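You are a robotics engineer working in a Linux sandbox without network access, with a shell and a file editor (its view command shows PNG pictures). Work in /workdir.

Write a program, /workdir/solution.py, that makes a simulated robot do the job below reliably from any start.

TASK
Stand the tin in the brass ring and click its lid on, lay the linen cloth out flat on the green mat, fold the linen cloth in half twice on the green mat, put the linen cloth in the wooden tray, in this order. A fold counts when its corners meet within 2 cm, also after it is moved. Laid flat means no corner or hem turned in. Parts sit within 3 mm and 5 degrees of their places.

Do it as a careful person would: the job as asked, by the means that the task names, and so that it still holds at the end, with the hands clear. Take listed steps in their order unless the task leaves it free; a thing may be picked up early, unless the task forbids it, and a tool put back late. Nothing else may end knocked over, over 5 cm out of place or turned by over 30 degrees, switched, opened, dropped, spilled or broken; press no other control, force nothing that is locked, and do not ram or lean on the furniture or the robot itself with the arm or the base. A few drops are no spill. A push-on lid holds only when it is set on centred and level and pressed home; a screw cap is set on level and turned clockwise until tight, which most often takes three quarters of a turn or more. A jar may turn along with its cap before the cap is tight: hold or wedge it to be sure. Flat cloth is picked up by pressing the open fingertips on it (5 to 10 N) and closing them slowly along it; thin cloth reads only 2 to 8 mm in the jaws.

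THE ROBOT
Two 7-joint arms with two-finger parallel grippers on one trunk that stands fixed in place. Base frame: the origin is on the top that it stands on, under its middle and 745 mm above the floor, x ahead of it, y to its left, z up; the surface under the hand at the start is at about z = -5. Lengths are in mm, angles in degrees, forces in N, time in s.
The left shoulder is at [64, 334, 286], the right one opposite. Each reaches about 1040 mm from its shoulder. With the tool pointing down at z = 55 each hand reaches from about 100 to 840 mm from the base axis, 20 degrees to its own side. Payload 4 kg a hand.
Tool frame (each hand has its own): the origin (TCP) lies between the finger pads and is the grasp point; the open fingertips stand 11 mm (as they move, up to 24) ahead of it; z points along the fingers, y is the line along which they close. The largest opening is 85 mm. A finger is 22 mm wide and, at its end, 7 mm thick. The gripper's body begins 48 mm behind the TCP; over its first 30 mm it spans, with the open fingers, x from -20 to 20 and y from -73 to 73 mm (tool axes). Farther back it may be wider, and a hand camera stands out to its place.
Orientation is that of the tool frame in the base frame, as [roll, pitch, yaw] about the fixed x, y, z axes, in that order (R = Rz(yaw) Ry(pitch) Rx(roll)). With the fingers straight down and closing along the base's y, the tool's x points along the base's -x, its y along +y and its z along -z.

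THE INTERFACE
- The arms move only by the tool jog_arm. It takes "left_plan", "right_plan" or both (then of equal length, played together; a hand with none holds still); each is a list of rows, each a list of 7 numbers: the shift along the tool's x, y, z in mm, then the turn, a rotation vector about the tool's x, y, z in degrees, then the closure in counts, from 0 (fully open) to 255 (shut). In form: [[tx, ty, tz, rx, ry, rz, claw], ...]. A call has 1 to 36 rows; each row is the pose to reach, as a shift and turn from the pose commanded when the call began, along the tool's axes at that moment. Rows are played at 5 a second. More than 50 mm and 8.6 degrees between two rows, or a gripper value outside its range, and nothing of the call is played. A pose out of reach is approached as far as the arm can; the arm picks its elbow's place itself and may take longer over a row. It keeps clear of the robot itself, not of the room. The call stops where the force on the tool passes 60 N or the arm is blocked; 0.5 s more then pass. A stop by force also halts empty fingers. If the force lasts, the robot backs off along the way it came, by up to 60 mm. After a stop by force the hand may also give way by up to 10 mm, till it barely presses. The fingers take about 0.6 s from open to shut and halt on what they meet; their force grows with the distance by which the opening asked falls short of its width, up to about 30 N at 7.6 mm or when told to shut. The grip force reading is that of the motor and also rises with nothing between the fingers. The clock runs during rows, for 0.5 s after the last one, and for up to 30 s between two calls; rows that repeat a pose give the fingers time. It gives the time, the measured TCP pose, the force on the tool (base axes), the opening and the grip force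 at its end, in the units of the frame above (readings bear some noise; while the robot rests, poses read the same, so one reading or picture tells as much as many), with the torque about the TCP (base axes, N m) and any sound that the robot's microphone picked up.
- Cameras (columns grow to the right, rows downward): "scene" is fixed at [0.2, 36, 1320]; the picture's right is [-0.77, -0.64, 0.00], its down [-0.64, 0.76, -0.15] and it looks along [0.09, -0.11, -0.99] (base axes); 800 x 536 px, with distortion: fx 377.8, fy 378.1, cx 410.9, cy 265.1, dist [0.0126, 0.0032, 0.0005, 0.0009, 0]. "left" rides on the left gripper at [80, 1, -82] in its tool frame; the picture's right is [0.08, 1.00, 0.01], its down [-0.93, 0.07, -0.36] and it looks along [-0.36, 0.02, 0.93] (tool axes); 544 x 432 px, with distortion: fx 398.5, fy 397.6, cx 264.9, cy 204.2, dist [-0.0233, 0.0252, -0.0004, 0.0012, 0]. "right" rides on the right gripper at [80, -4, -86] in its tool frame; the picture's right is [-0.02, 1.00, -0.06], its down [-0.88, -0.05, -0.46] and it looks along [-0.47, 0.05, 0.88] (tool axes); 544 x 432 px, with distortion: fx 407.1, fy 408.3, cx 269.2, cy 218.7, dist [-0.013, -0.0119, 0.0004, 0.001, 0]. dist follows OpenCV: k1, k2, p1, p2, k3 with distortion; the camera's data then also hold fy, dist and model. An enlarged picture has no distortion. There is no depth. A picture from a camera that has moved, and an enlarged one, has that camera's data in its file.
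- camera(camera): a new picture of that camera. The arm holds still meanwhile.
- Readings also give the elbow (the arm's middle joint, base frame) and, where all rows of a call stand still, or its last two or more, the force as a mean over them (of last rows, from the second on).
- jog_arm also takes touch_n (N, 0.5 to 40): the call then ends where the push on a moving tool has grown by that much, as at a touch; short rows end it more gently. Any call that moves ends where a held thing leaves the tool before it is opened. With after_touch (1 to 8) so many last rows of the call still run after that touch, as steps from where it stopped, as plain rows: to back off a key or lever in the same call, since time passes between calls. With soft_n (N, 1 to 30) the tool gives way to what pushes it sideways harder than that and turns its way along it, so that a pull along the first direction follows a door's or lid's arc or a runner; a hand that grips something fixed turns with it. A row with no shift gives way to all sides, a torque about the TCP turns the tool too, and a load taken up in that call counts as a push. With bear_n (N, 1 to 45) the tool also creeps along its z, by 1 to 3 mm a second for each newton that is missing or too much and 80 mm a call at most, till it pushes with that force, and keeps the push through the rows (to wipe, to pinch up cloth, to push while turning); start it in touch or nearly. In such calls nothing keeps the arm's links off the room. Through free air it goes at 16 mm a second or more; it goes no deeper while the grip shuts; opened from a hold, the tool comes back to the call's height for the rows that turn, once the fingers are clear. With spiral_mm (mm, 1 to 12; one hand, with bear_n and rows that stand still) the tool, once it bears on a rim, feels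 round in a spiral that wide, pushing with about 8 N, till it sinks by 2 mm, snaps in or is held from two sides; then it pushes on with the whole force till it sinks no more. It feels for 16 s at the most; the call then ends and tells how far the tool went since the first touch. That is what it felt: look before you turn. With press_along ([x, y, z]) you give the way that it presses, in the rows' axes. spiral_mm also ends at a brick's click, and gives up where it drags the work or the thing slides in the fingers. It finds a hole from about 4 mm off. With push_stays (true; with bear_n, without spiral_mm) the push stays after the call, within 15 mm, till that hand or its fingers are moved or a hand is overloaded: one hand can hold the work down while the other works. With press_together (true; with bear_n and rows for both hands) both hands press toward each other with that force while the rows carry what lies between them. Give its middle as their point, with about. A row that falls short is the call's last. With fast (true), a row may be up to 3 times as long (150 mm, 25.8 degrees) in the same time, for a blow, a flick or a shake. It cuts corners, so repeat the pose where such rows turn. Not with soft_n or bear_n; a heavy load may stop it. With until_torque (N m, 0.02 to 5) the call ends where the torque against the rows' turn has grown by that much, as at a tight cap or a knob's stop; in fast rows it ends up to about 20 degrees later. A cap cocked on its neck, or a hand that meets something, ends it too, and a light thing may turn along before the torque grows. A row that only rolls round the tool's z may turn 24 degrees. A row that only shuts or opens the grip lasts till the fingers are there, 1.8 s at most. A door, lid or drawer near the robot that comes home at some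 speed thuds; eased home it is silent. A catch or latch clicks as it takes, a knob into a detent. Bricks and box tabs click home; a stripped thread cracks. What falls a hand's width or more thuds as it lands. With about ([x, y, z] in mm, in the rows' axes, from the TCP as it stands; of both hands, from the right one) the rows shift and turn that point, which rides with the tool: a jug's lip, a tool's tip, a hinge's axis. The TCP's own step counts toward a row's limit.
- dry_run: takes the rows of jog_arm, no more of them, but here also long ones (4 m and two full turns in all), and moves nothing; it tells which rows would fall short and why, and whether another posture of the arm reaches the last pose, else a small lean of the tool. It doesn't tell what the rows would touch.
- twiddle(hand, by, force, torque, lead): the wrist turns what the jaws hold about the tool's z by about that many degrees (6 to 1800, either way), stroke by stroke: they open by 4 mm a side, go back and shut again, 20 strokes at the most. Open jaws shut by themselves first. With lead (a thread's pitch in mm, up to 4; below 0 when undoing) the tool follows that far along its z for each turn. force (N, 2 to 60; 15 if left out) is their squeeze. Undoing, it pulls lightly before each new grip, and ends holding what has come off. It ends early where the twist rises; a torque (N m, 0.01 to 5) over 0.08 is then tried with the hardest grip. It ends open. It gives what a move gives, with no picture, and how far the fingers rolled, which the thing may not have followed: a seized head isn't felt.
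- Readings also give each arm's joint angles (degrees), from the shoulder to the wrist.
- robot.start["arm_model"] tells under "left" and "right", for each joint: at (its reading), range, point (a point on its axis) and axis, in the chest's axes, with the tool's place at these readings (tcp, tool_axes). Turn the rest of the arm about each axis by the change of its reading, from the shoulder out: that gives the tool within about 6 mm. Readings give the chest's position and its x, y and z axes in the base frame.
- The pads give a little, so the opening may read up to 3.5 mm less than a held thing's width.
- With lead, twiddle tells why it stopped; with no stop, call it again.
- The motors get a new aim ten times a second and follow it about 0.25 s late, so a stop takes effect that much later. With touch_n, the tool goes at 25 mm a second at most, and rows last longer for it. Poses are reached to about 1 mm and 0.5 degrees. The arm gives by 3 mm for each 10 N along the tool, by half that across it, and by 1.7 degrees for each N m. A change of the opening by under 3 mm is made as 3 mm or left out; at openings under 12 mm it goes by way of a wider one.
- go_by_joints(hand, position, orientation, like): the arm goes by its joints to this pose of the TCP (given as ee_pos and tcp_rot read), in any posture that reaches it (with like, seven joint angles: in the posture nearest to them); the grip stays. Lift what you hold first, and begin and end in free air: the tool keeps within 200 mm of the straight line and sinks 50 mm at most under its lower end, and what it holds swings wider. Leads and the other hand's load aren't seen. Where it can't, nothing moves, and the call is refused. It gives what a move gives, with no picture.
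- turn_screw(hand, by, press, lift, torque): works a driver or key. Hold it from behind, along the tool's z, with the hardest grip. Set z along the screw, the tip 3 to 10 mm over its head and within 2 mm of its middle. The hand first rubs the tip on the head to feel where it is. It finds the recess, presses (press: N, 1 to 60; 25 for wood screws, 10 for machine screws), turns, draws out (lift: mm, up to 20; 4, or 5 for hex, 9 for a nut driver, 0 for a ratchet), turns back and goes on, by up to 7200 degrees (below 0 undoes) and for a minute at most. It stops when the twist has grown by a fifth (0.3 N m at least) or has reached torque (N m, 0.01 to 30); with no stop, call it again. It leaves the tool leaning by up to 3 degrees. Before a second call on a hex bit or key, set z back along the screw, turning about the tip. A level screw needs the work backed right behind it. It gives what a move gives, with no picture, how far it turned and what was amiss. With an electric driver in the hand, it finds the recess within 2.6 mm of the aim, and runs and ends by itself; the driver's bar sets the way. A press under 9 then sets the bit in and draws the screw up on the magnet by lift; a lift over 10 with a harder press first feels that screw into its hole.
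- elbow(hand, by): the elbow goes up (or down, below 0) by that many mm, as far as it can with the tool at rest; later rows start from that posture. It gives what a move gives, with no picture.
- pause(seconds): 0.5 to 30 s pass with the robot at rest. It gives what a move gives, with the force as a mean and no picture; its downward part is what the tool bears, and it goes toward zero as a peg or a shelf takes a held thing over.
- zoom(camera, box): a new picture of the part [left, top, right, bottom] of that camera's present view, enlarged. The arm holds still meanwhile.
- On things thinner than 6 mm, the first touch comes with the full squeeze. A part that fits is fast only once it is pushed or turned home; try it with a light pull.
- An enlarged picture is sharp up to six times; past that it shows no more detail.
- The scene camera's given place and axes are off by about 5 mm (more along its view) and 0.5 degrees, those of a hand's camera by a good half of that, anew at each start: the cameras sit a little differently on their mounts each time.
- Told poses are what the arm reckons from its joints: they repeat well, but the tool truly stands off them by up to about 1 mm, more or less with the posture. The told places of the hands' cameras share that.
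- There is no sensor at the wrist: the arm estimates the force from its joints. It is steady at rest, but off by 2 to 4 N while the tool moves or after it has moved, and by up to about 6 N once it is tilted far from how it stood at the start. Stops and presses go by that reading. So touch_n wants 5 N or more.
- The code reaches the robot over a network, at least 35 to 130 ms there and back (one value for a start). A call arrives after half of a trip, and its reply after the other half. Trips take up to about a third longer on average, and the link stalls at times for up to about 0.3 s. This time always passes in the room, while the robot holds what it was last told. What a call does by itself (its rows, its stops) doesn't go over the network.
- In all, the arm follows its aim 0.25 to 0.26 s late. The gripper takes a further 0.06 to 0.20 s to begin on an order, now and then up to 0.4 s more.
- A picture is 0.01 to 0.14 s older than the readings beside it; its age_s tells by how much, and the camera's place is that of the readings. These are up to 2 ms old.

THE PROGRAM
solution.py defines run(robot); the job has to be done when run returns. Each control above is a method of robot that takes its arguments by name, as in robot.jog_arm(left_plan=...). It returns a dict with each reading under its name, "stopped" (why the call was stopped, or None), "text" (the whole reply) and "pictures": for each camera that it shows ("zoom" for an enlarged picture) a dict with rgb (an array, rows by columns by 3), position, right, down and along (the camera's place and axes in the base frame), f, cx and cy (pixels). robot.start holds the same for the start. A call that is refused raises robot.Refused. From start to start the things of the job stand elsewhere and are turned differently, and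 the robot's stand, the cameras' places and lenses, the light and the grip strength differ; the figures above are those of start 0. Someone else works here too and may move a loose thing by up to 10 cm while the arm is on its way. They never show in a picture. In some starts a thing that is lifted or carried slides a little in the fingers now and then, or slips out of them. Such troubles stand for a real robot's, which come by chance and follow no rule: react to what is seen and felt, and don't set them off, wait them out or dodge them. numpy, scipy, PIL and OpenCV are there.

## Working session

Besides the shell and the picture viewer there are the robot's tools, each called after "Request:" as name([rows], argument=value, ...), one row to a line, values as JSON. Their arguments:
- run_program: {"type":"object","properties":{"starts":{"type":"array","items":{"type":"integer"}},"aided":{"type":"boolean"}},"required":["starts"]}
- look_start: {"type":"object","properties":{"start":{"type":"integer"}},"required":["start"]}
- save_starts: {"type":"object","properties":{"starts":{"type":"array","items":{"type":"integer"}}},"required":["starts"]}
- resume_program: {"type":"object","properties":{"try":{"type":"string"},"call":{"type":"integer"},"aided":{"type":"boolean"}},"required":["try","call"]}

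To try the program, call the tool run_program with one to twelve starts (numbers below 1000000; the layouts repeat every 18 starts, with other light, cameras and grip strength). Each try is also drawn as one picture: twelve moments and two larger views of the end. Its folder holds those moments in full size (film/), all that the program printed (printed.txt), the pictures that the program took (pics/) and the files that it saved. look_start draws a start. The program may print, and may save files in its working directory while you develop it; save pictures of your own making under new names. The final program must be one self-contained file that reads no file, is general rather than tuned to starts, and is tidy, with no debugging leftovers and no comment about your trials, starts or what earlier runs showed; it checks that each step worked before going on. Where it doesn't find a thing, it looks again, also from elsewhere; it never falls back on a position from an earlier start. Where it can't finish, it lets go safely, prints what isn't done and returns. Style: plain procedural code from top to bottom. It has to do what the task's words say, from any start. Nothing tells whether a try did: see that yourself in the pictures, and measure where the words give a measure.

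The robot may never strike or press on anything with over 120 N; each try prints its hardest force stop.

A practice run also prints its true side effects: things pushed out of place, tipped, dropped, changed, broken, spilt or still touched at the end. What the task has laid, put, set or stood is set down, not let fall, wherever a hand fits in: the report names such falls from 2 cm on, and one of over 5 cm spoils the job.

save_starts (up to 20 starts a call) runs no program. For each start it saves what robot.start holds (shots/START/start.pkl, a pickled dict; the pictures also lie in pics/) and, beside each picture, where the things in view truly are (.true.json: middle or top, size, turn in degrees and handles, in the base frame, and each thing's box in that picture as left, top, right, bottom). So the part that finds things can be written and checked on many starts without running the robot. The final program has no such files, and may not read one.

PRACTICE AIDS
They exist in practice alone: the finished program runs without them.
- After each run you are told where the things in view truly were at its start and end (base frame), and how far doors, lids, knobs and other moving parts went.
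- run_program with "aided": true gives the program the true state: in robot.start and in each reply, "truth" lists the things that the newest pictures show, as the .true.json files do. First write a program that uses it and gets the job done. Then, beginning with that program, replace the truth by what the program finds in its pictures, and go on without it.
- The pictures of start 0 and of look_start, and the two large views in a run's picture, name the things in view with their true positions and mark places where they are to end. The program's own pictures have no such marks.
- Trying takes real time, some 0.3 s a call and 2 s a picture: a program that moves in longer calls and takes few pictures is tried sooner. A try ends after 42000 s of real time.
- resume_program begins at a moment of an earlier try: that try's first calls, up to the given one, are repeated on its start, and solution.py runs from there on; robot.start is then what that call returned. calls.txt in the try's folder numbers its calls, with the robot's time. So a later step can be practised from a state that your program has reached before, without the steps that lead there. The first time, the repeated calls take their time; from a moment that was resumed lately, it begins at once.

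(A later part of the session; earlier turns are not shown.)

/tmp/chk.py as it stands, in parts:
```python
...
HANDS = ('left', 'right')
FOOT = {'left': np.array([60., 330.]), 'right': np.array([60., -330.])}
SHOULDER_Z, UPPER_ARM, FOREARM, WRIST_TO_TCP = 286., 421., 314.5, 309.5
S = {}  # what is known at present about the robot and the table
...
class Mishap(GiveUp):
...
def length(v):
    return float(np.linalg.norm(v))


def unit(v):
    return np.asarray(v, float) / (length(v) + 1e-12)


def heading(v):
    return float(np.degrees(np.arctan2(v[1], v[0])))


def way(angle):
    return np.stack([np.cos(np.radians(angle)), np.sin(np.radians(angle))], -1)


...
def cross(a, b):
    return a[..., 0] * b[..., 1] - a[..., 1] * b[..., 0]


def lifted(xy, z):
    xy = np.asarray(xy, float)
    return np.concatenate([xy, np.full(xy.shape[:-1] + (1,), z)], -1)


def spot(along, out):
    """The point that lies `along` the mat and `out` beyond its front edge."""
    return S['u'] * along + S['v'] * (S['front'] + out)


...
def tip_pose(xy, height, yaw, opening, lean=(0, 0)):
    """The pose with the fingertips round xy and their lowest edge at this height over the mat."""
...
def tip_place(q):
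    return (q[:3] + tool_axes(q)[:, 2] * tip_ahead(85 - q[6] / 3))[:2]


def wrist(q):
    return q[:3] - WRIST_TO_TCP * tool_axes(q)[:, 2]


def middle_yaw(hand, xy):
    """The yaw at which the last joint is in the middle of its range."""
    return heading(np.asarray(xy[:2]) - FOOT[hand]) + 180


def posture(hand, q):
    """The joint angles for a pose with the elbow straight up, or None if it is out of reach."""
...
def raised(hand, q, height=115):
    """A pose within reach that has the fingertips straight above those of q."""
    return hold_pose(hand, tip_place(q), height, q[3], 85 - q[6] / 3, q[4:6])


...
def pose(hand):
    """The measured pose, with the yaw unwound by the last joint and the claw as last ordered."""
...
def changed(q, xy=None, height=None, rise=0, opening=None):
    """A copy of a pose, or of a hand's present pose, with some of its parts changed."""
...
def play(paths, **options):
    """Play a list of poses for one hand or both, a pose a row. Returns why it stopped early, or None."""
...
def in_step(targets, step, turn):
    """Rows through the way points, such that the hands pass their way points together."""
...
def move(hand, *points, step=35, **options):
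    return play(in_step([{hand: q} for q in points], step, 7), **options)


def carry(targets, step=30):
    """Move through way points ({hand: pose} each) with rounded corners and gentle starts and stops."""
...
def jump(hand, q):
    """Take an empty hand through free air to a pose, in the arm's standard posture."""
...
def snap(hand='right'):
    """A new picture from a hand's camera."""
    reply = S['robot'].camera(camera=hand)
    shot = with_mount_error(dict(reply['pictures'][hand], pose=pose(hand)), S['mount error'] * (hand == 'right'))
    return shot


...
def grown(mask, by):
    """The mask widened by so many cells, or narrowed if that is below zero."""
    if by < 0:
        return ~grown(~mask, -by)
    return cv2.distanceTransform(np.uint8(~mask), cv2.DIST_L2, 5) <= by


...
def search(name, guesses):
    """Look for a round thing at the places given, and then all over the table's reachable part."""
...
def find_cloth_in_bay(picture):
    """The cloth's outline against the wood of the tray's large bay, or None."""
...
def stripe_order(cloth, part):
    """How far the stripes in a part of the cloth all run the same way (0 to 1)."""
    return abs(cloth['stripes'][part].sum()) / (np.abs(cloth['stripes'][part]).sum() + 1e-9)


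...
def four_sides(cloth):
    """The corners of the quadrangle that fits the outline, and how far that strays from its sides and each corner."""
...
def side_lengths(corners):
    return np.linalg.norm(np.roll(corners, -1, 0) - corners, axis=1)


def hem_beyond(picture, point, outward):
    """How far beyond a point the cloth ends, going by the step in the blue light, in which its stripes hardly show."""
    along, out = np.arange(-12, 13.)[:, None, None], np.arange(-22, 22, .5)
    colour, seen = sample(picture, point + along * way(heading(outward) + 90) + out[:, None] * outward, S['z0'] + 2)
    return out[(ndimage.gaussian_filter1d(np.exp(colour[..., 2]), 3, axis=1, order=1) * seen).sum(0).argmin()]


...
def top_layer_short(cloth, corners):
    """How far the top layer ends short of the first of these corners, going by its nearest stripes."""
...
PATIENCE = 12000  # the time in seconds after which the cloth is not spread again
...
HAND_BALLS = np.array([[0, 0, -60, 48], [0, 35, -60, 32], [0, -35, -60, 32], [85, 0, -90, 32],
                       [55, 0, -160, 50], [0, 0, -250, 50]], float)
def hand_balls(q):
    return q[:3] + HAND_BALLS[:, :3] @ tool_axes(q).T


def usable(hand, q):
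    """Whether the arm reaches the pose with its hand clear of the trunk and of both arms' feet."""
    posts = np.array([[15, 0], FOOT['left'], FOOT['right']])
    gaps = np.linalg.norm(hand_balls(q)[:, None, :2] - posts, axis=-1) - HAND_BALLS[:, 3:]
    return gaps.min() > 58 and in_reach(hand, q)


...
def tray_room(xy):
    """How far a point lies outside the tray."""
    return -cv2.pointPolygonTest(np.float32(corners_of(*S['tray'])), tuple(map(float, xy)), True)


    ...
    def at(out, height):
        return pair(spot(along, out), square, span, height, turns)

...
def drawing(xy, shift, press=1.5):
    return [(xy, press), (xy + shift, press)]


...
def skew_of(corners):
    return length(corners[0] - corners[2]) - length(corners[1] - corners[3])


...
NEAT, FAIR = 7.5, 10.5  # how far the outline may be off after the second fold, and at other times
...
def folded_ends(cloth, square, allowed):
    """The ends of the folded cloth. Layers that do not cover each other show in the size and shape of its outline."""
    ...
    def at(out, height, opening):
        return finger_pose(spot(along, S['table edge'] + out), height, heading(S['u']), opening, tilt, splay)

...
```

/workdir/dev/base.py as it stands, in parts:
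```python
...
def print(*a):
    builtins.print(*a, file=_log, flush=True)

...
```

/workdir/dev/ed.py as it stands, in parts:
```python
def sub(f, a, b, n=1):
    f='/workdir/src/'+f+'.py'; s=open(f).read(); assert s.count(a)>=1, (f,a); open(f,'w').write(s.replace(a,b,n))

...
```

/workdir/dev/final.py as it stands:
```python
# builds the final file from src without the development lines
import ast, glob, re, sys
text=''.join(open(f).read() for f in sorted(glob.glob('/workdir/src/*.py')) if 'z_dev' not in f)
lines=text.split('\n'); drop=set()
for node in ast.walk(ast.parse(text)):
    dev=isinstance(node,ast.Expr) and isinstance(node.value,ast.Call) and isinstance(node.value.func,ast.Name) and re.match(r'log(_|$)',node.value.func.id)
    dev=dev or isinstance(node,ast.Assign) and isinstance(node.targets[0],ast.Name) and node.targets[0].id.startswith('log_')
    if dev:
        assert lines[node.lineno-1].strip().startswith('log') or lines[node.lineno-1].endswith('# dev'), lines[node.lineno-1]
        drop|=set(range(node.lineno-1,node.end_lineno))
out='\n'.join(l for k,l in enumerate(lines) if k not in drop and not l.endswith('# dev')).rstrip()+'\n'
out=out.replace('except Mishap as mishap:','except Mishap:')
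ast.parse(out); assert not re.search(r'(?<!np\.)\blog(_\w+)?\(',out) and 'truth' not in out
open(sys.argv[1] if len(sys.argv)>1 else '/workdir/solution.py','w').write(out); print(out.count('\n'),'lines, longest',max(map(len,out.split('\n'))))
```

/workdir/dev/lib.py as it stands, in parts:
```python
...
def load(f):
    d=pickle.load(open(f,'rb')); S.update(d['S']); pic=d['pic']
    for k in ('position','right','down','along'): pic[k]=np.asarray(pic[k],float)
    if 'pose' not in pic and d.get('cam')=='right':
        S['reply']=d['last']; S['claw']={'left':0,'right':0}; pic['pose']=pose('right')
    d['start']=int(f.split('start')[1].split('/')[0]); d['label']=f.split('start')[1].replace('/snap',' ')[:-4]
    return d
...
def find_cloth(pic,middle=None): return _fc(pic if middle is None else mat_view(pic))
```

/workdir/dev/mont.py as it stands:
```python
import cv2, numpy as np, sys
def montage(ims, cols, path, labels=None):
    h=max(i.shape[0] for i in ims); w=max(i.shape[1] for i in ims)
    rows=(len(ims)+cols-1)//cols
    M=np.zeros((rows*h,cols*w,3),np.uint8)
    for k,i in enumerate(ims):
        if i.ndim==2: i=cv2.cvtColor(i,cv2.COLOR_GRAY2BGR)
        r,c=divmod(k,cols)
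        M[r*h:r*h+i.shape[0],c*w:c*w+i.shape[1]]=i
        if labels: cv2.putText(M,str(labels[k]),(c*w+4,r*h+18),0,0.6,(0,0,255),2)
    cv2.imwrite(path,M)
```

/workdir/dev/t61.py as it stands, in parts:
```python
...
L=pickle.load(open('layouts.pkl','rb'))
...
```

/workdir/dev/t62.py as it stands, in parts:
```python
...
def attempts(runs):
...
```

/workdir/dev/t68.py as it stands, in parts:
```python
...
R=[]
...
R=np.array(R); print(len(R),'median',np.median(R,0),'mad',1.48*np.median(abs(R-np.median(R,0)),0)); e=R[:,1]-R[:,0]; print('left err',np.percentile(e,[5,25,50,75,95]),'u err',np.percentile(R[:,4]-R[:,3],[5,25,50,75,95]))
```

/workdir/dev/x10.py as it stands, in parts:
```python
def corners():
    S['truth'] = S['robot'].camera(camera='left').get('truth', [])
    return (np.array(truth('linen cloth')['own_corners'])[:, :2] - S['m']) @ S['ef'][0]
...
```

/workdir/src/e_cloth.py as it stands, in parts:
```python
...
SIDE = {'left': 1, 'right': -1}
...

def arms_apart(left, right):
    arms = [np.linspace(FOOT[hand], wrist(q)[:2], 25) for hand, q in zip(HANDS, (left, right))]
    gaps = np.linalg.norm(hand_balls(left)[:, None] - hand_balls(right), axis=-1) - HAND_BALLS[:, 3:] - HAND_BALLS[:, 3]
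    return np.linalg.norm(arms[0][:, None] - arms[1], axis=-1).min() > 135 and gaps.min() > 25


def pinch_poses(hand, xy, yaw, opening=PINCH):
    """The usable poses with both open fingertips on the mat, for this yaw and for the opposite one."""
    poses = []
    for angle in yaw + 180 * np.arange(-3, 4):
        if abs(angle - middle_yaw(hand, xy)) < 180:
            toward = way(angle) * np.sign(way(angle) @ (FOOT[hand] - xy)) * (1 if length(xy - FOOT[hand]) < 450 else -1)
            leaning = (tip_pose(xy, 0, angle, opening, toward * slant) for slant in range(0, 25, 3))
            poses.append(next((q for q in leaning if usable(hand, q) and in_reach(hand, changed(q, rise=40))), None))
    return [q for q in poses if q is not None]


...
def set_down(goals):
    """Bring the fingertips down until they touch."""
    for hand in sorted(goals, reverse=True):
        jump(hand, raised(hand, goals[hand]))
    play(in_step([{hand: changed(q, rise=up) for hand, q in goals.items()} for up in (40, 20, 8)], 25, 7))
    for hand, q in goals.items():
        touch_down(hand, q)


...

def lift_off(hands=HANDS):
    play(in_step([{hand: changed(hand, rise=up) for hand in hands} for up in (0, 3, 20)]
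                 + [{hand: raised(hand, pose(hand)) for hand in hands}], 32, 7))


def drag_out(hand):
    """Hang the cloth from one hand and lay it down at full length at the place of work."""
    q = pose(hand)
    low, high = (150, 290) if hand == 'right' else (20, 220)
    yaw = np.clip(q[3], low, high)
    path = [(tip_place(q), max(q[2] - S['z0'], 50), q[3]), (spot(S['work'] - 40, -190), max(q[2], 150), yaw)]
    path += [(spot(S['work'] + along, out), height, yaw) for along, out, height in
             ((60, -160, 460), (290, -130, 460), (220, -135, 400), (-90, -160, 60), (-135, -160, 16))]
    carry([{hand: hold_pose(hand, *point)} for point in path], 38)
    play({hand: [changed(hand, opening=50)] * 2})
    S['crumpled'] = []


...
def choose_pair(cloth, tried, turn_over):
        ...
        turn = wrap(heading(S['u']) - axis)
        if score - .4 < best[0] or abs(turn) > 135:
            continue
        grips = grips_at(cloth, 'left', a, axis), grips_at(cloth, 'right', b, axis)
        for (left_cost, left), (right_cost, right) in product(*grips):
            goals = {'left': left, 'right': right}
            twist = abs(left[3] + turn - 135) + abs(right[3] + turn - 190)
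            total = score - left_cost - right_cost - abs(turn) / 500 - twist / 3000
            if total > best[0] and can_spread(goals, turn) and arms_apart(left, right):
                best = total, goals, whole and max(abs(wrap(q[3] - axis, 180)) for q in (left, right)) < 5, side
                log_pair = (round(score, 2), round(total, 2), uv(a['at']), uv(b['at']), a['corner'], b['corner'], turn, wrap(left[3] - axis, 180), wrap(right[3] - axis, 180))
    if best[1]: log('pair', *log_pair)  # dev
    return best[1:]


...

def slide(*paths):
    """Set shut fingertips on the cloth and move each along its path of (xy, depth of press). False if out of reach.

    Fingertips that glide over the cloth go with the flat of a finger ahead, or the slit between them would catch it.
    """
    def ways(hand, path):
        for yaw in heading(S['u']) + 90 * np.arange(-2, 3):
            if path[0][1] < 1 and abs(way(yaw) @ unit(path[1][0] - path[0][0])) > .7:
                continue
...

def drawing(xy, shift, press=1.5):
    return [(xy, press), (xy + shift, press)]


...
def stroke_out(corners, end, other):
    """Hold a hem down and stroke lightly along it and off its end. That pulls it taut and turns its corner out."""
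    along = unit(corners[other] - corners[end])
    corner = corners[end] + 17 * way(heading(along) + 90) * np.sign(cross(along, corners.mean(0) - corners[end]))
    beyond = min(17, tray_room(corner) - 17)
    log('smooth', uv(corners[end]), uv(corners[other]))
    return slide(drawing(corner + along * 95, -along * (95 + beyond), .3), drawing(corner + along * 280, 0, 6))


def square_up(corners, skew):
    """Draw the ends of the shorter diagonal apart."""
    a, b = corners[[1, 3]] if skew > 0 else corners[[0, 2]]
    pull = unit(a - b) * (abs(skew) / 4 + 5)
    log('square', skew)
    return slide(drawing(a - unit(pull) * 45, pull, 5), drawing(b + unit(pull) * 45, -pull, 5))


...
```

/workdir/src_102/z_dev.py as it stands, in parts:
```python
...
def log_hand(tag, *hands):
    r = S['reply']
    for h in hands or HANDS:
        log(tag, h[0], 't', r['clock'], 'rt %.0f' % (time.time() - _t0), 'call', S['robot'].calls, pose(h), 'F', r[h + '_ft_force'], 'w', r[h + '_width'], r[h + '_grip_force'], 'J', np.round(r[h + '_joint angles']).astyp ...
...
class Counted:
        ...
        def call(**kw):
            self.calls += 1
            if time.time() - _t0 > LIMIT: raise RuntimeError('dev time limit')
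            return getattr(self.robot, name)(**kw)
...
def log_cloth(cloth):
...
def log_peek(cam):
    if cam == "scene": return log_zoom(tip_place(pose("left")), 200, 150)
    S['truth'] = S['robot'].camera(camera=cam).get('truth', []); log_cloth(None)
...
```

```bash
cd /workdir/dev; cat > t70.py <<'E'
from lib import *
from t62 import attempts
os.environ['QUIET']='1'
out=[]
for a in attempts(['063','078','079','087','090','100','101']):
    s=a['stages']
    for k,kind in ((1,'f2'),(a.get('tray',99),'tray')):
        if len(s)<=k: continue
        x=s[k]; d=load(f"/workdir/runs/{a['run']}_start{a['st']}/snap{x['snap']:02d}.pkl")
        cloth=find_cloth(d['pic'],0) if kind=='f2' else find_cloth_in_bay(d['pic'])
        if cloth is None: continue
        c,w,b=four_sides(cloth); j=np.argmax(c@(S['u']+(S['v'] if kind=='tray' else -S['v']))); c=np.roll(c,-j,0); b=np.roll(b,-j)
        ex=side_lengths(c)-S['side']/2; P=x['P']; g2=np.linalg.norm((P[:,None]-P)[...,:2],axis=-1).max(); g3=np.linalg.norm(P[:,None]-P,axis=-1).max()
        e=cloth['edge']; near=e[np.linalg.norm(e-c[0],axis=1)<45]; sides=np.array([unit(c[i]-c[0]) for i in (1,3)]); ab=(near-c[0])@np.linalg.inv(sides)
        notch=ab.min(1).max()
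        so=stripe_order(cloth,grown(cloth['mask'],-10))/S.get('stripe order',.85) if kind=='f2' else 1
        gt=s[-1]['G'] if 'tray' in a and len(s)>a['tray'] else -1
        out.append(dict(kind=kind,st=a['st'],ex=ex,w=w,b=b,short=top_layer_short(cloth,c),notch=notch,g2=g2,g3=g3,gt=gt,so=so,skew=skew_of(c)))
pickle.dump(out,open('f2.pkl','wb'))
E
python3 t70.py; cat > t71.py <<'E'
import pickle,numpy as np
D=pickle.load(open('f2.pkl','rb'))
for kind,lim in (('f2',7.5),('tray',10.5)):
  X=[d for d in D if d['kind']==kind]; print(kind,len(X))
  for d in X: d['sc']=max(-d['ex'].min()-2,d['ex'].max(),d['w']+2,d['b'].max()+1)
  for d in sorted(X,key=lambda d:d['g2']):
    rej=d['sc']>lim or d['short']>13.5 or d['so']<.65
    if rej or d['g2']>19: print('R' if rej else 'A',d['st'],'g %.0f/%.0f/%d'%(d['g2'],d['g3'],d['gt']),'ex',*d['ex'].round().astype(int),'w%.0f'%d['w'],'b',*d['b'].round().astype(int),'sh%.0f n%.0f'%(d['short'],d['notch']),'so' if d['so']<.65 else '')
E
python3 t71.py
```

```text
f2 106
R 193 g 10/13/-1 ex 0 -3 -1 5 w7 b 6 7 3 5 sh3 n4 
R 211 g 11/11/-1 ex 2 1 -6 -2 w7 b 4 3 -2 3 sh5 n3 
R 218 g 11/13/-1 ex 3 -2 4 4 w7 b 3 6 1 1 sh2 n3 
R 187 g 12/13/-1 ex -2 3 5 9 w3 b 4 2 4 5 sh13 n3 
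R 202 g 12/15/-1 ex -3 -5 1 10 w3 b 2 2 6 4 sh11 n1 
R 197 g 13/14/-1 ex 5 1 2 3 w7 b 2 9 2 2 sh2 n2 
R 246 g 13/13/-1 ex -10 0 5 2 w3 b 3 -1 4 3 sh6 n3 
R 177 g 13/17/13 ex 3 5 4 7 w3 b 3 1 5 2 sh14 n2 
R 239 g 14/14/-1 ex 0 4 5 8 w8 b 2 7 4 4 sh8 n2 
R 219 g 15/17/-1 ex 4 2 3 5 w5 b 7 3 3 0 sh14 n6 
R 170 g 15/23/-1 ex 0 7 14 6 w8 b -3 9 6 8 sh2 n1 
R 170 g 16/21/-1 ex 2 3 13 8 w7 b -2 7 5 2 sh2 n2 
R 225 g 16/17/-1 ex 2 3 8 2 w2 b 2 5 3 2 sh2 n2 
R 185 g 17/17/-1 ex 0 7 6 5 w12 b 1 12 5 5 sh13 n3 
R 204 g 17/17/-1 ex -4 0 3 -2 w2 b 0 1 3 3 sh28 n1 
R 231 g 17/17/-1 ex 4 6 1 1 w7 b 2 7 4 4 sh8 n1 
R 222 g 18/19/-1 ex 9 2 3 4 w7 b 1 5 4 1 sh19 n1 
R 144 g 18/20/-1 ex 2 3 7 3 w7 b 3 11 6 6 sh28 n3 
R 244 g 18/18/-1 ex 1 3 11 6 w4 b 2 1 5 3 sh12 n4 
R 219 g 18/21/-1 ex 2 2 2 4 w3 b 5 1 3 2 sh17 n4 
R 167 g 19/19/-1 ex 9 2 6 5 w13 b 3 11 2 1 sh4 n2 
A 167 g 19/19/19 ex 3 5 5 2 w5 b 5 5 3 4 sh4 n4 
A 209 g 20/26/22 ex 0 4 4 5 w2 b 2 1 4 3 sh9 n2 
A 168 g 20/20/13 ex 1 0 2 5 w2 b 5 2 3 5 sh9 n4 
R 167 g 20/20/-1 ex 1 8 4 5 w3 b 1 3 5 4 sh2 n1 
R 185 g 21/21/-1 ex -5 12 7 3 w4 b 2 3 5 2 sh16 n1 
R 186 g 21/24/20 ex 0 0 4 5 w3 b 1 -1 5 6 sh16 n1 
R 185 g 22/22/-1 ex 2 -5 8 9 w7 b 6 5 5 4 sh18 n5 
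A 239 g 22/27/-1 ex 4 0 7 5 w5 b 2 3 4 3 sh10 n2 
A 246 g 23/23/110 ex -3 -1 3 4 w2 b 5 2 3 3 sh11 n4 
R 172 g 23/26/-1 ex -3 8 7 1 w3 b -1 3 5 2 sh2 n1 
A 172 g 23/23/22 ex -3 4 5 4 w5 b 2 -1 4 4 sh2 n2 
R 231 g 23/23/-1 ex -4 6 12 15 w3 b 2 2 6 5 sh13 n3 
R 147 g 23/23/-1 ex 7 -12 7 7 w4 b 3 4 4 3 sh10 n3 
R 193 g 24/24/-1 ex -4 -4 3 0 w6 b 6 4 3 6 sh6 n6 
R 244 g 25/25/-1 ex 1 2 10 5 w12 b 11 -1 6 8 sh29 n10 
R 239 g 25/26/-1 ex 7 8 10 4 w13 b 2 13 5 5 sh6 n3 
R 144 g 26/27/31 ex 5 -1 4 9 w7 b 8 0 2 6 sh22 n7 
R 199 g 26/26/-1 ex -1 4 5 1 w6 b 4 1 3 1 sh7 n5 
R 239 g 27/29/-1 ex 3 0 9 2 w2 b 2 1 3 6 sh20 n2 
R 187 g 28/28/-1 ex -3 1 10 6 w3 b 2 -1 4 7 sh6 n1 
R 175 g 28/28/-1 ex 1 7 0 6 w8 b 2 8 4 2 sh8 n2 
R 217 g 29/35/28 ex -9 0 3 2 w2 b 2 1 4 4 sh14 n1 
R 170 g 30/30/-1 ex -2 8 5 10 w4 b 2 1 7 5 sh1 n1 
R 219 g 30/33/-1 ex -2 1 1 3 w4 b 2 0 5 4 sh29 n1 
R 216 g 30/31/-1 ex -4 1 2 -3 w4 b 2 1 5 4 sh20 n1 
A 206 g 32/32/31 ex -1 -4 3 1 w5 b 4 0 4 5 sh8 n3 
R 180 g 38/42/249 ex -3 2 4 1 w2 b 1 2 3 3 sh19 n1 
R 145 g 38/38/-1 ex 0 -7 3 4 w7 b 1 7 1 5 sh6 n1 
R 161 g 210/210/199 ex 2 -1 -2 2 w2 b 2 3 2 4 sh1 n1 so
tray 68
R 192 g 11/11/10 ex -3 -4 -2 7 w8 b 5 -2 4 3 sh25 n4 
R 179 g 16/17/17 ex -10 0 -1 2 w14 b 6 -1 6 1 sh8 n4 
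R 186 g 17/20/20 ex -3 0 -5 -2 w3 b 1 -1 3 0 sh14 n1 
R 202 g 17/18/19 ex -6 -1 3 -3 w13 b 3 -3 6 2 sh9 n2 
A 217 g 21/29/28 ex -5 -1 -3 0 w3 b 0 1 2 3 sh8 n3 
A 172 g 23/23/22 ex -1 5 -3 5 w4 b 3 1 3 2 sh5 n2 
R 144 g 31/31/31 ex 3 -2 -3 9 w7 b 6 -1 0 3 sh20 n7 
A 206 g 32/32/31 ex -4 -2 -4 -5 w5 b -1 1 3 4 sh8 n1 
R 218 g 45/53/53 ex -27 11 13 2 w10 b 3 3 10 6 sh2 n2 
R 183 g 52/52/53 ex 1 0 -11 0 w7 b 7 1 2 -2 sh20 n7 
R 246 g 110/110/110 ex -3 -94 9 24 w41 b -30 -4 11 12 sh19 n27 
A 161 g 198/198/199 ex 4 0 -11 -2 w4 b 5 4 3 4 sh1 n3 
R 180 g 249/249/249 ex 5 7 0 13 w18 b 4 -1 2 13 sh14 n3 
```

```bash
cd /workdir/dev; cat > t72.py <<'E'
from lib import *
import re
from collections import Counter
os.environ['QUIET']='1'
tot=Counter(); bad=Counter(); geo={}
for r in ('087','090','100','101'):
  for f in sorted(glob.glob(f'/workdir/runs/{r}_start*/log.txt')):
    st=int(f.split('start')[1].split('/')[0]); L=open(f).read().split('\n'); lay=st%18
    if lay not in geo:
        load(sorted(glob.glob(os.path.dirname(f)+'/snap*.pkl'),key=os.path.getsize)[-1]) if 0 else load(os.path.dirname(f)+'/snap30.pkl')
        geo[lay]=(st,r,uv(FOOT['left']),uv(FOOT['right']),uv(np.array([15,0.])))
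    for l,n in zip(L,L[1:]):
        if l.startswith('smooth'):
            a,b=[np.array(eval(x)) for x in re.findall(r'\[.*?\]',l)]
            nm=('F' if a[1]>-180 else 'B')+('L' if a[0]>0 else 'R')+('u' if abs(a-b)[0]>abs(a-b)[1] else 'v')
            tot[lay,nm]+=1; bad[lay,nm]+=n.startswith('NOTE unreach')
for lay in sorted(geo): print(lay,*geo[lay],' '.join(f'{nm}:{bad[l,nm]}/{t}' for (l,nm),t in sorted(tot.items()) if l==lay and bad[l,nm]))
E
python3 t72.py
```

```text
Traceback (most recent call last):
  File "/workdir/dev/t72.py", line 10, in <module>
    load(sorted(glob.glob(os.path.dirname(f)+'/snap*.pkl'),key=os.path.getsize)[-1]) if 0 else load(os.path.dirname(f)+'/snap30.pkl')
                                                                                               ~~~~^^^^^^^^^^^^^^^^^^^^^^^^^^^^^^^^^^
  File "/workdir/dev/lib.py", line 10, in load
    d=pickle.load(open(f,'rb')); S.update(d['S']); pic=d['pic']
                  ~~~~^^^^^^^^
FileNotFoundError: [Errno 2] No such file or directory: '/workdir/runs/087_start202/snap30.pkl'
```

```bash
cd /workdir/dev; python3 - <<'E'
s=open('t72.py').read()
import re
s=re.sub(r"        load\(sorted.*\n","        load(sorted(glob.glob(os.path.dirname(f)+'/snap*.pkl'))[-1])\n",s).replace("if lay not in geo:","if lay not in geo and any(l.startswith('WORK') for l in L):")
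open('t72.py','w').write(s)
E
python3 t72.py
```

```text
0 198 087 [485, -63] [50, -559] [301, -341] BLu:2/3
1 199 087 [463, -87] [-16, -541] [254, -347] BLu:5/5 BLv:5/5 BRv:1/4 FLv:3/9
2 200 087 [504, -108] [17, -553] [291, -364] BLu:1/3
3 201 087 [431, -86] [50, -625] [277, -381] BLu:5/5
4 202 090 [563, -102] [50, -517] [335, -344] BLu:1/5 BLv:2/2
5 203 087 [554, -55] [50, -481] [331, -302] BLu:8/8 BLv:12/12 FLv:10/14
6 204 087 [454, -68] [50, -590] [288, -357] BLu:4/4
7 205 087 [493, -70] [3, -512] [278, -324] 
8 206 087 [573, -104] [21, -466] [322, -323] BLu:7/8 BLv:8/8 BRv:1/9 FLv:6/10
9 207 087 [594, -174] [28, -514] [334, -382] BLv:5/5
10 208 087 [519, -78] [-32, -442] [268, -298] BLu:19/19 BLv:21/21 BRu:17/19 BRv:19/19 FLv:18/18 FRv:20/21
11 209 087 [565, -109] [45, -516] [332, -348] BLu:1/6 BLv:7/7 FLv:1/8
12 210 090 [558, -50] [34, -451] [323, -286] BLu:5/6 BLv:9/9 BRu:1/7 FLv:8/9
13 211 090 [548, -98] [-2, -462] [298, -317] BLu:5/6 BLv:5/5 BRv:7/7 FRv:1/9
14 212 090 [565, -76] [50, -489] [336, -317] BLu:3/3 BLv:2/2 FLv:1/3
15 213 090 [487, -86] [50, -581] [302, -363] BLu:2/7 BLv:1/8
16 214 090 [591, -117] [50, -495] [346, -343] BLu:2/5 BLv:6/6 FLv:4/7
17 215 090 [414, -478] [-231, -618] [101, -592] 
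```

```bash
cd /workdir/dev; cat > t73.py <<'E'
from lib import *
import re
from collections import Counter
os.environ['QUIET']='1'
def arm_points(hand, q):
    shoulder, w = lifted(FOOT[hand], SHOULDER_Z), wrist(q)
    cos, sin = way(posture(hand, q)[1])
    elbow = shoulder + UPPER_ARM * np.r_[unit(w[:2] - FOOT[hand]) * sin, cos]
    chain = lifted(FOOT[hand], 0), shoulder, elbow, w, (w + q[:3]) / 2
    return np.linspace(chain[:-1], chain[1:], 12).reshape(-1, 3)
def apart3(l, r):
    gaps = np.linalg.norm(hand_balls(l)[:, None] - hand_balls(r), axis=-1) - HAND_BALLS[:, 3:] - HAND_BALLS[:, 3]
    return gaps.min() > 25 and np.linalg.norm(arm_points('left', l)[:, None] - arm_points('right', r), axis=-1).min() > 145
def ways(hand, path):
    for yaw in heading(S['u']) + 90 * np.arange(-2, 3):
        if path[0][1] < 1 and abs(way(yaw) @ unit(path[1][0] - path[0][0])) > .7: continue
        for slant in sorted(range(-24, 25, 3), key=abs):
            poses = [tip_pose(xy, -press, yaw, 0, unit(path[0][0] - FOOT[hand]) * slant) for xy, press in [(path[0][0], 0), *path]]
            if all(usable(hand, changed(q, rise=up)) for q in poses for up in (0, 40)):
                yield poses; break
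def plans(apart,*paths):
    P=[dict(zip(hands, both)) for hands in permutations(HANDS) for both in product(*map(ways, hands, paths))]
    return [p for p in P if all(map(apart,p['left'],p['right']))]
res={}
for r in ('087','090','100','101'):
  for f in sorted(glob.glob(f'/workdir/runs/{r}_start*/log.txt')):
    st=int(f.split('start')[1].split('/')[0]); L=open(f).read().split('\n'); lay=st%18; seen=Counter()
    load(sorted(glob.glob(os.path.dirname(f)+'/snap*.pkl'))[-1])
    for l,n in zip(L,L[1:]):
        if l.startswith('smooth') and n.startswith('NOTE unreach'):
            a,b=[np.array(eval(x)) for x in re.findall(r'\[.*?\]',l)]
            nm=('F' if a[1]>-180 else 'B')+('L' if a[0]>0 else 'R')+('u' if abs(a-b)[0]>abs(a-b)[1] else 'v'); seen[nm]+=1
            if seen[nm]>1: continue
            A,B=[spot(S['work']+p[0],p[1]) for p in (a,b)]; along=unit(B-A); inward=way(heading(along)+90)*np.sign(cross(along,spot(S['work'],-180)-A)); c=A+17*inward
            out='X'
            for by,(hold,inw) in product((17,5),((280,0),(305,0),(300,50),(300,100))):
                s=drawing(c+along*95,-along*(95+min(by,tray_room(c)-17)),.3)
                P=plans(apart3,s,drawing(c+along*hold+inward*inw,0,6))
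                if P:
                    p=min(P,key=lambda p:sum(length(q[0][4:6]) for q in p.values())); h=list(p)[0]
                    out=f"{h[0]}{length(p[h][0][4:6]):.0f}"+('' if (by,hold,inw)==(17,280,0) else f'({by},{hold},{inw})'); break
            if out=='X': out+=''.join(h[0] for h in HANDS if list(ways(h,s)))
            res.setdefault(lay,[]).append(nm+':'+out)
for lay in sorted(res): print(lay,*sorted(res[lay]))
E
time python3 t73.py
```

```text
0 BLu:X BLu:l12(17,305,0)
1 BLu:X BLu:Xl BLu:Xl BLv:l0(17,300,100) BLv:l0(17,300,100) BRv:r12(17,305,0) FLv:l0(17,300,50)
2 BLu:l9
3 BLu:X
4 BLu:l0 BLv:r12(17,305,0)
5 BLu:Xlr BLu:Xlr BLu:Xlr BLv:Xlr BLv:Xlr BLv:Xlr FLv:Xlr FLv:Xlr FLv:l0(17,300,100)
6 BLu:l15(17,300,50) BLu:l9(17,305,0)
8 BLu:Xlr BLu:Xlr BLu:l12(5,280,0) BLv:X BLv:Xlr BRv:r15(17,305,0) FLv:l0(17,300,100) FLv:l0(17,305,0)
9 BLv:r12(17,305,0)
10 BLu:X BLu:X BLu:X BLv:l0(17,300,50) BLv:l0(17,300,50) BLv:l0(17,300,50) BRu:Xl BRu:Xl BRv:r24(17,300,50) BRv:r24(17,300,50) BRv:r24(5,300,50) FLv:r0(17,305,0) FLv:r0(17,305,0) FLv:r0(17,305,0) FRv:l0(17,305,0) FRv:l0(17,305,0) FRv:l0(17,305,0)
11 BLu:l0 BLv:r15(17,300,100) BLv:r15(17,300,100) FLv:Xlr
12 BLu:Xl BLu:Xl BLu:Xlr BLv:Xl BLv:l0(5,300,100) BLv:l9(17,300,50) BRu:X FLv:Xlr FLv:Xlr FLv:Xlr
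13 BLu:X BLv:l0(17,300,50) BLv:r18(17,300,100) BRv:r21(17,300,100) FRv:l0(17,305,0)
14 BLu:Xlr BLu:Xlr BLv:Xlr FLv:l0(17,300,100)
15 BLu:l0 BLu:l6(5,280,0) BLv:r12(17,305,0)
16 BLu:Xlr BLu:Xlr BLv:Xlr BLv:Xlr BLv:Xlr FLv:Xlr FLv:l0(17,300,100) FLv:l0(17,300,100)
real	0m21.376s
user	0m21.407s
sys	0m0.044s
```

```bash
cd /workdir/dev; cat > t74.py <<'E'
from t62 import *
from collections import defaultdict
G=defaultdict(list)
for a in attempts(['078','079','087','090','100','101']):
    s=a['stages']
    if not s: continue
    sides=np.array(eval(re.search(r'\[.*?\]',a['seen'])[0])); P=s[0]['P']; o=np.argsort(P[:,1]); R=P[o[:2]]
    G[a['st']%18 in (1,5,8,10,11,12,13,14,16)].append((338-sides.min(),np.linalg.norm(R[0]-R[1]),s[0]['G'],s[-1]['G']<20 and not a['end']))
for k,v in G.items(): print(k,len(v),np.mean(v,0).round(2))
C=defaultdict(list)
for r in ('078','079','087','090','100','101'):
  for f in sorted(glob.glob(f'/workdir/runs/{r}_start*/log.txt')):
    st=int(f.split('start')[1].split('/')[0]); T=open(f).read()
    for part in T.split('FOLD1')[:-1]:
        i=part.find('\nsmooth'); C[st%18 in (1,5,8,10,11,12,13,14,16)].append((part[i:].count('\nspan') if i>0 else 0, part.count('\nspan'), part.count('\nsmooth')-part.count('unreach')))
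for k,v in C.items(): print(k,len(v),'spreads after first smoothing, all spreads, strokes',np.mean(v,0).round(2))
E
python3 t74.py
```

```text
True 63 [ 7.6  11.17 14.46  0.27]
False 62 [ 5.73  9.21 12.95  0.44]
True 63 spreads after first smoothing, all spreads, strokes [2.16 6.22 6.46]
False 62 spreads after first smoothing, all spreads, strokes [0.73 4.92 4.81]
```

```bash
cd /workdir/dev; cat ed.py; grep -n "S\['robot'\]\|'clock'\|PATIENCE" ../src/[a-y]*.py | cut -c1-170; cat > e46.py <<'E'
from ed import sub, between
F='e_cloth.py'
s=open('../src/'+F).read()
a=s.index('def slide(*paths):'); b=s.index('def drawing(')
s=s[:a]+'''def slide_ways(hand, path):
    """The usable ways for a hand to follow a path, as (cost, poses, balls round the arm).

    Fingertips that glide over the cloth go with the flat of a finger ahead, or the slit between them would catch it,
    and they had better trail than dig in.
    """
    (start, press), (end, _) = path
    gliding, outward, ways = unit(end - start) * (press < 1), heading(start - FOOT[hand]), []
    leans = [slant * way(outward) for slant in range(-24, 25, 3)]
    leans += [slant * way(outward + turn) for slant in (-16, -8, 8, 16) for turn in (45, 90, 135)]
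    for yaw, lean in product(heading(S['u']) + 90 * np.arange(-2, 3), leans):
        if abs(way(yaw) @ gliding) < .7:
            poses = [tip_pose(xy, -depth, yaw, 0, lean) for xy, depth in ((start, 0), *path)]
            if all(usable(hand, changed(q, rise=up)) for q in poses[1:] for up in (0, 40)):
                cost = length(lean) + max(lean @ gliding, 0) + abs(cross(lean, gliding))
                balls = [arm_balls(hand, p) for q in poses[1:] for p in (q, raised(hand, q))]
                ways.append((cost + abs(yaw - middle_yaw(hand, start)) / 30 - SIDE[hand] * start[1] / 50, poses, balls))
    return ways


def slide(*paths):
    """Set shut fingertips on the cloth and move each along its path of (xy, depth of press). False if out of reach.

    A fingertip that should glide stops where it catches the cloth.
    """
    plans = [dict(zip(hands, both)) for hands in permutations(HANDS) for both in product(*map(slide_ways, hands, paths))]
    for plan in sorted(plans, key=lambda plan: sum(cost for cost, _, _ in plan.values())):
        if len(plan) == 1 or all(map(balls_apart, plan['left'][2], plan['right'][2])):
            break
    else:
        log('NOTE unreachable')
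        return False
    plan = {hand: poses for hand, (_, poses, _) in plan.items()}
    set_down({hand: poses[0] for hand, poses in plan.items()})
    start, end = ({hand: changed(poses[k], rise=pose(hand)[2] - poses[0][2]) for hand, poses in plan.items()}
                  for k in (1, 2))
    if paths[0][0][1] < 1:
        play({hand: [q] * 2 for hand, q in start.items()})
        glider = next(iter(plan))
        move(glider, end[glider], step=5, touch_n=7)
        if S['reply']['stopped']: log('NOTE caught %.0f' % length((pose(glider) - end[glider])[:2]))  # dev
    else:
        play(in_step([start, start, end], 7, 7))
    log_hand('slid', *plan)
    lift_off(plan, wide=True)
    return True


'''+s[b:]
a=s.index('def arms_apart('); b=s.index('def pinch_poses(')
s=s[:a]+'''def arm_balls(hand, q):
    """Balls [x, y, z, radius] that cover an arm and its hand."""
    shoulder, joints = lifted(FOOT[hand], SHOULDER_Z), posture(hand, q)
    up, out = way(90 if joints is None else joints[1])
    elbow = shoulder + UPPER_ARM * np.r_[unit(wrist(q)[:2] - FOOT[hand]) * out, up]
    links = np.linspace([shoulder, elbow], [elbow, wrist(q)], 12).reshape(-1, 3)
    return np.vstack([np.c_[links, np.full(len(links), 58)], np.c_[hand_balls(q), HAND_BALLS[:, 3]]])


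def balls_apart(first, second):
    return (np.linalg.norm(first[:, None, :3] - second[:, :3], axis=-1) - first[:, 3:] - second[:, 3]).min() > 25


def side_by_side(left, right):
    """Whether the arms are clear of each other, and neither reaches over the other."""
    first, second = map(arm_balls, HANDS, (left, right))
    lines = [np.linspace(FOOT[hand], wrist(q)[:2], 25) for hand, q in zip(HANDS, (left, right))]
    return np.linalg.norm(lines[0][:, None] - lines[1], axis=-1).min() > 135 and balls_apart(first, second)


'''+s[b:]
s=s.replace('and arms_apart(left, right)','and side_by_side(left, right)')
a=s.index('def lift_off('); b=s.index('def drag_out(')
s=s[:a]+'''def lift_off(hands=HANDS, wide=False):
    """Take the hands straight up, and open them wide on the way if that is asked."""
    tops = {hand: changed(raised(hand, pose(hand)), opening=85 if wide else None) for hand in hands}
    play(in_step([{hand: changed(hand, rise=up) for hand in hands} for up in (0, 3, 20, 45)] + [tops], 32, 7))


'''+s[b:]
s=s.replace('''        jump(hand, raised(hand, goals[hand]))
    play(in_step([{hand: changed(q, rise=up) for hand, q in goals.items()} for up in (40, 20, 8)], 25, 7))''','''        jump(hand, np.r_[raised(hand, goals[hand])[:6], S['claw'][hand]])
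    tops = {hand: raised(hand, q) for hand, q in goals.items()}
    play(in_step([tops] * 2 + [{hand: changed(q, rise=up) for hand, q in goals.items()} for up in (40, 20, 8)], 25, 7))''')
a=s.index('    corner = corners[end] + 17 * way'); b=s.index('def square_up(')
s=s[:a]+'''    inward = way(heading(along) + 90) * np.sign(cross(along, corners.mean(0) - corners[end]))
    corner = corners[end] + 17 * inward
    stroke = drawing(corner + along * 95, -along * (95 + min(17, tray_room(corner) - 17)), .3)
    log('smooth', uv(corners[end]), uv(corners[other]))
    return any(slide(stroke, drawing(corner + along * 298 + inward * aside, 0, 8.5)) for aside in (3, 70))


'''+s[b:]
open('../src/'+F,'w').write(s)
E
python3 e46.py; grep -n arms_apart ../src/*.py; cat > t75.py <<'E'
from lib import *
import lib,re,time
from collections import Counter
os.environ['QUIET']='1'
class Got(Exception): pass
def sd(goals): raise Got(goals)
lib.set_down=sd
res={};T=[]
for r in ('100','101','090'):
  for f in sorted(glob.glob(f'/workdir/runs/{r}_start*/log.txt')):
    st=int(f.split('start')[1].split('/')[0]); L=open(f).read().split('\n'); lay=st%18; seen=Counter()
    load(sorted(glob.glob(os.path.dirname(f)+'/snap*.pkl'))[-1])
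    for l,n in zip(L,L[1:]):
        if l.startswith('   seen'): C=np.array([spot(S['work']+p[0],p[1]) for p in eval(l[l.index('[['):])])
        if l.startswith('smooth') and n.startswith('NOTE unreach'):
            a,b=[np.array(eval(x)) for x in re.findall(r'\[.*?\]',l)]
            nm=('F' if a[1]>-180 else 'B')+('L' if a[0]>0 else 'R')+('u' if abs(a-b)[0]>abs(a-b)[1] else 'v'); seen[nm]+=1
            if seen[nm]>1: continue
            i,j=[np.argmin(np.linalg.norm(C-spot(S['work']+p[0],p[1]),axis=1)) for p in (a,b)]; t=time.time()
            try: stroke_out(C,i,j); out='X'
            except Got as g:
                (h,q),(h2,q2)=g.args[0].items(); d=unit(C[i]-C[j]); out=f"{h[0]}{q[4:6]@d:.0f},{abs(cross(q[4:6],d)):.0f}/{length(q2[4:6]):.0f}"+('*' if abs(cross(tip_place(q2)-C[i],d))>50 else '')
            T.append(time.time()-t); res.setdefault(lay,[]).append(nm+':'+out)
for lay in sorted(res): print(lay,*sorted(res[lay]))
print(np.mean(T),max(T))
E
python3 t75.py
```

```text
def sub(f, a, b, n=1):
    f='/workdir/src/'+f+'.py'; s=open(f).read(); assert s.count(a)>=1, (f,a); open(f,'w').write(s.replace(a,b,n))

def between(f,a,b,new):
    f='/workdir/src/'+f+'.py'; s=open(f).read(); i=s.index(a); j=s.index(b,i) if b else len(s); open(f,'w').write(s[:i]+new+s[j:])
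../src/a_core.py:194:        S['reply'] = S['robot'].jog_arm(**plans, **options)
../src/a_core.py:250:        S['reply'] = S['robot'].go_by_joints(hand=hand, position=q[:3].tolist(), orientation=angles.tolist(),
../src/a_core.py:254:    except S['robot'].Refused:
../src/b_vision.py:18:    reply = S['robot'].camera(camera=hand)
../src/c_tin.py:7:        picture = S['robot'].camera(camera='scene')['pictures']['scene']
../src/e_cloth.py:4:PATIENCE = 12000  # the time in seconds after which the cloth is not spread again
../src/e_cloth.py:463:    while S['reply']['clock'] < PATIENCE:
../src/f_fold.py:315:        S['leeway'] = np.interp(S['reply']['clock'], [PATIENCE / 4, PATIENCE], [0, 5])
0 BLu:l10,6/3
1 BLu:X BLu:X BLv:r8,2/0 BRv:r11,5/0
2 BLu:l8,2/3
3 BLu:X
4 BLu:l0,0/3 BLv:l4,11/0
5 BLu:l-2,2/8 BLu:l-3,2/6 BLv:l5,11/0 BLv:l6,11/0 FLv:l0,0/16 FLv:r0,0/16
6 BLu:l8,3/0
8 BLu:l-3,1/12 BLu:l-3,1/9 BLv:X BLv:l-4,7/0 BRv:r2,16/0 FLv:X FLv:r0,0/9
9 BLv:l1,6/0
10 BLu:X BLu:X BLv:l0,0/3 BLv:l0,0/8 BRu:X BRu:X BRv:X BRv:r21,12/8 FLv:r-3,1/3 FLv:r0,0/8 FRv:l-0,3/18 FRv:l0,0/18
11 BLu:l0,0/3 BLv:l3,8/8
12 BLu:l-3,1/16 BLu:l-3,2/16 BLu:l-4,7/21 BLv:X BLv:l3,5/16* BLv:l3,8/0 BRu:X FLv:r0,0/16 FLv:r0,0/16 FLv:r0,0/6
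13 BLu:X BLv:l1,3/0 BLv:l5,11/0 BRv:r19,9/8 FRv:l0,0/15
14 BLu:l-3,1/3 BLu:l-3,2/3 BLv:l6,11/16 FLv:l-8,2/15
15 BLu:l0,0/0 BLu:l7,14/3 BLv:r11,4/3
16 BLu:l-3,1/3 BLu:l-3,1/6 BLv:l4,11/0 BLv:l4,11/0 BLv:l5,14/0 FLv:r0,0/12 FLv:r0,0/15 FLv:r0,0/15
0.4305538850672105 0.8439035415649414
```

```bash
cd /workdir; diff -rq src src_102; cmp solution.py dev/solution_102.py && echo "solution.py is the 102 build"; grep -c "def slide_ways\|def arm_balls" src/e_cloth.py; sed -n 1,14p src/c_tin.py; grep -n "set_down\|lift_off\|slide(" src/[a-y]*.py | cut -c1-150
```

```text
Files src/e_cloth.py and src_102/e_cloth.py differ
solution.py is the 102 build
2
# ---------------------------------------------------------------- getting to know the table

def survey_mat():
    """Find the mat with the scene camera and feel for its height."""
    park('left')
    for aside in (0, 25, -25):
        picture = S['robot'].camera(camera='scene')['pictures']['scene']
        found = find_mat(picture, .6) or find_mat(picture, .8) or find_mat(picture, .4)
        if found:
            break
        jump('right', np.array([*FOOT['right'] + way(aside) * 460, 300, 180 + aside, 0, 0, 0]))
    else:
        raise GiveUp('the green mat was not found')
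    angle, points = found
src/e_cloth.py:60:def set_down(goals):
src/e_cloth.py:78:    set_down(goals)
src/e_cloth.py:101:def lift_off(hands=HANDS, wide=False):
src/e_cloth.py:304:    lift_off()
src/e_cloth.py:378:def slide(*paths):
src/e_cloth.py:391:    set_down({hand: poses[0] for hand, poses in plan.items()})
src/e_cloth.py:402:    lift_off(plan, wide=True)
src/e_cloth.py:421:    return any(slide(drawing(left, shift + (aside + 2) * S['u']), drawing(right, shift + (aside - 2) * S['u']))
src/e_cloth.py:432:    return slide(*(drawing(xy, -110 * S['v']) for xy in places))
src/e_cloth.py:446:    return any(slide(stroke, drawing(corner + along * 298 + inward * aside, 0, 8.5)) for aside in (3, 70))
src/e_cloth.py:454:    return slide(drawing(a - unit(pull) * 45, pull, 5), drawing(b + unit(pull) * 45, -pull, 5))
src/f_fold.py:212:    lift_off()
src/f_fold.py:238:        set_down({'left': at(0)})
src/f_fold.py:243:        lift_off(['left'])
```

```bash
cd /workdir/dev; cat > e47.py <<'E'
from ed import sub, between
sub('a_core','''def pose(hand):
''','''def call(control, **arguments):
    """Use one of the robot's controls, and count that."""
    S['calls'] += 1
    return getattr(S['robot'], control)(**arguments)


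def pose(hand):
''')
sub('a_core',"S['robot'].jog_arm(**plans, **options)","call('jog_arm', **plans, **options)")
sub('a_core','''S['robot'].go_by_joints(hand=hand, position=q[:3].tolist(), orientation=angles.tolist(),
                                             like=joints.tolist())''','''call('go_by_joints', hand=hand, position=q[:3].tolist(), orientation=angles.tolist(),
                          like=joints.tolist())''')
sub('b_vision',"S['robot'].camera(camera=hand)","call('camera', camera=hand)")
sub('c_tin',"S['robot'].camera(camera='scene')","call('camera', camera='scene')")
sub('y_run',"'heard': '',","'heard': '', 'calls': 0,")
sub('e_cloth',"PATIENCE = 12000  # the time in seconds after which the cloth is not spread again","PATIENCE = 2750  # the number of calls after which the cloth is not spread again")
sub('e_cloth',"while S['reply']['clock'] < PATIENCE:","while S['calls'] < PATIENCE:")
sub('e_cloth',"min(1 + nearly_flat / 12, 1.6)","min(1 + nearly_flat / 12 + leeway() / 12, 1.6)")
sub('e_cloth','''def lay_flat():''','''def leeway():
    """The checks keep a margin to what the job allows. They give it up (0 to 5 mm) as patience runs out."""
    return np.interp(S['calls'] / PATIENCE, [.5, .85], [0, 5])


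def lay_flat():''')
sub('e_cloth','''    lift_off()
''','''    lift_off(wide=True)
''')
sub('f_fold',"""        S['leeway'] = np.interp(S['reply']['clock'], [PATIENCE / 4, PATIENCE], [0, 5])
""","")
sub('f_fold',"S['leeway']","leeway()",9)
sub('f_fold',"If it comes out badly, begin again, and in time judge less strictly.","If it comes out badly, begin again.")
sub('f_fold',".max() > 8 + leeway()",".max() > 9 + leeway()")
sub('f_fold',"NEAT, FAIR = 7.5, 10.5  # how far the outline may be off after the second fold, and at other times","ROUGH, NEAT, FAIR = 16, 7.5, 10.5  # how far the outline may be off after the first fold, after the second, and later")
sub('f_fold','''    rear, front = folded_ends(cloth, False, FAIR)
    return rear, front, overhangs_of''','''    rear, front = folded_ends(cloth, False, ROUGH)
    return rear, front, overhangs_of''')
sub('f_fold',"(.94, 52), (1, 22), (1, 9)","(.94, 52), (1, 22)")
sub('f_fold',"flaps[hand] + 11 + 1.5 * SIDE[hand]","flaps[hand] + 9 + 2 * SIDE[hand]")
sub('f_fold','''    log_hand('over'); log_peek('right'); log_peek('left')
''','''    for hand in HANDS:  # stiff cloth pushes its lower half along
        slid = 8 + hem_beyond(snap(hand), hems[hand] - forward * 8, -forward)
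        log('NOTE', 'slid', slid); log_cloth(None)
        goal[hand] -= forward * .7 * slid
    carry([at(1, 20), at(1, 9)], 16)
    log_hand('over'); log_peek('right'); log_peek('left')
''')
sub('f_fold','''    lift_off()
''','''    lift_off(wide=True)
''')
sub('z_dev',"S.setdefault('clearest', {})","S.setdefault('calls', 0); S.setdefault('clearest', {})")
E
python3 e47.py; grep -n "\bcall\b" ../src/[a-y]*.py | cut -c1-120; python3 final.py /tmp/chk.py; awk 'length>120{print FILENAME": "FNR": "length}' /tmp/chk.py; cat lint.py | head -20; sed -n 96,108p ../src/e_cloth.py
```

```text
../src/a_core.py:150:def call(control, **arguments):
../src/a_core.py:200:        S['reply'] = call('jog_arm', **plans, **options)
../src/a_core.py:256:        S['reply'] = call('go_by_joints', hand=hand, position=q[:3].tolist(), orientation=angles.to
../src/b_vision.py:18:    reply = call('camera', camera=hand)
../src/c_tin.py:7:        picture = call('camera', camera='scene')['pictures']['scene']
1895 lines, longest 122
/tmp/chk.py: 1389: 121
/tmp/chk.py: 1753: 122
import ast,re,sys,builtins
src=open('/workdir/solution.py').read(); tree=ast.parse(src)
loads={n.id for n in ast.walk(tree) if isinstance(n,ast.Name) and isinstance(n.ctx,ast.Load)}
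top=set()
for n in tree.body:
    if isinstance(n,(ast.FunctionDef,ast.ClassDef)): top.add(n.name)
    elif isinstance(n,ast.Assign): top|={x.id for t in n.targets for x in ast.walk(t) if isinstance(x,ast.Name)}
    elif isinstance(n,(ast.Import,ast.ImportFrom)): top|={a.asname or a.name for a in n.names}
print('unused top',top-loads-{'run'})
for f in tree.body:
    if isinstance(f,ast.FunctionDef):
        st={n.id for n in ast.walk(f) if isinstance(n,ast.Name) and isinstance(n.ctx,ast.Store)}|{a.arg for a in ast.walk(f) if isinstance(a,ast.arg)}|{n.name for n in ast.walk(f) if isinstance(n,(ast.FunctionDef,ast.ExceptHandler)) and n is not f and n.name}
        ld={n.id for n in ast.walk(f) if isinstance(n,ast.Name) and isinstance(n.ctx,ast.Load)}
        if st-ld-{'_'}: print(f.name,'unused',st-ld-{'_'})
        if ld-st-top-set(dir(builtins)): print(f.name,'undefined',ld-st-top-set(dir(builtins)))
        if st&top: print(f.name,'shadows',st&top)
for k,l in enumerate(src.split('\n')):
    if len(l)>125: print(k+1,len(l))
    apart = {hand: raised(hand, changed(q, q[:2] + SIDE[hand] * way(axis) * 28), q[2] - S['z0'] - 8)
             for hand, q in zip(HANDS, map(pose, HANDS))}
    play(in_step([apart, {hand: raised(hand, q) for hand, q in apart.items()}], 18, 7))


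def lift_off(hands=HANDS, wide=False):
    """Take the hands straight up, and open them wide on the way if that is asked."""
    tops = {hand: changed(raised(hand, pose(hand)), opening=85 if wide else None) for hand in hands}
    play(in_step([{hand: changed(hand, rise=up) for hand in hands} for up in (0, 3, 20, 45)] + [tops], 32, 7))


def drag_out(hand):
    """Hang the cloth from one hand and lay it down at full length at the place of work."""
```

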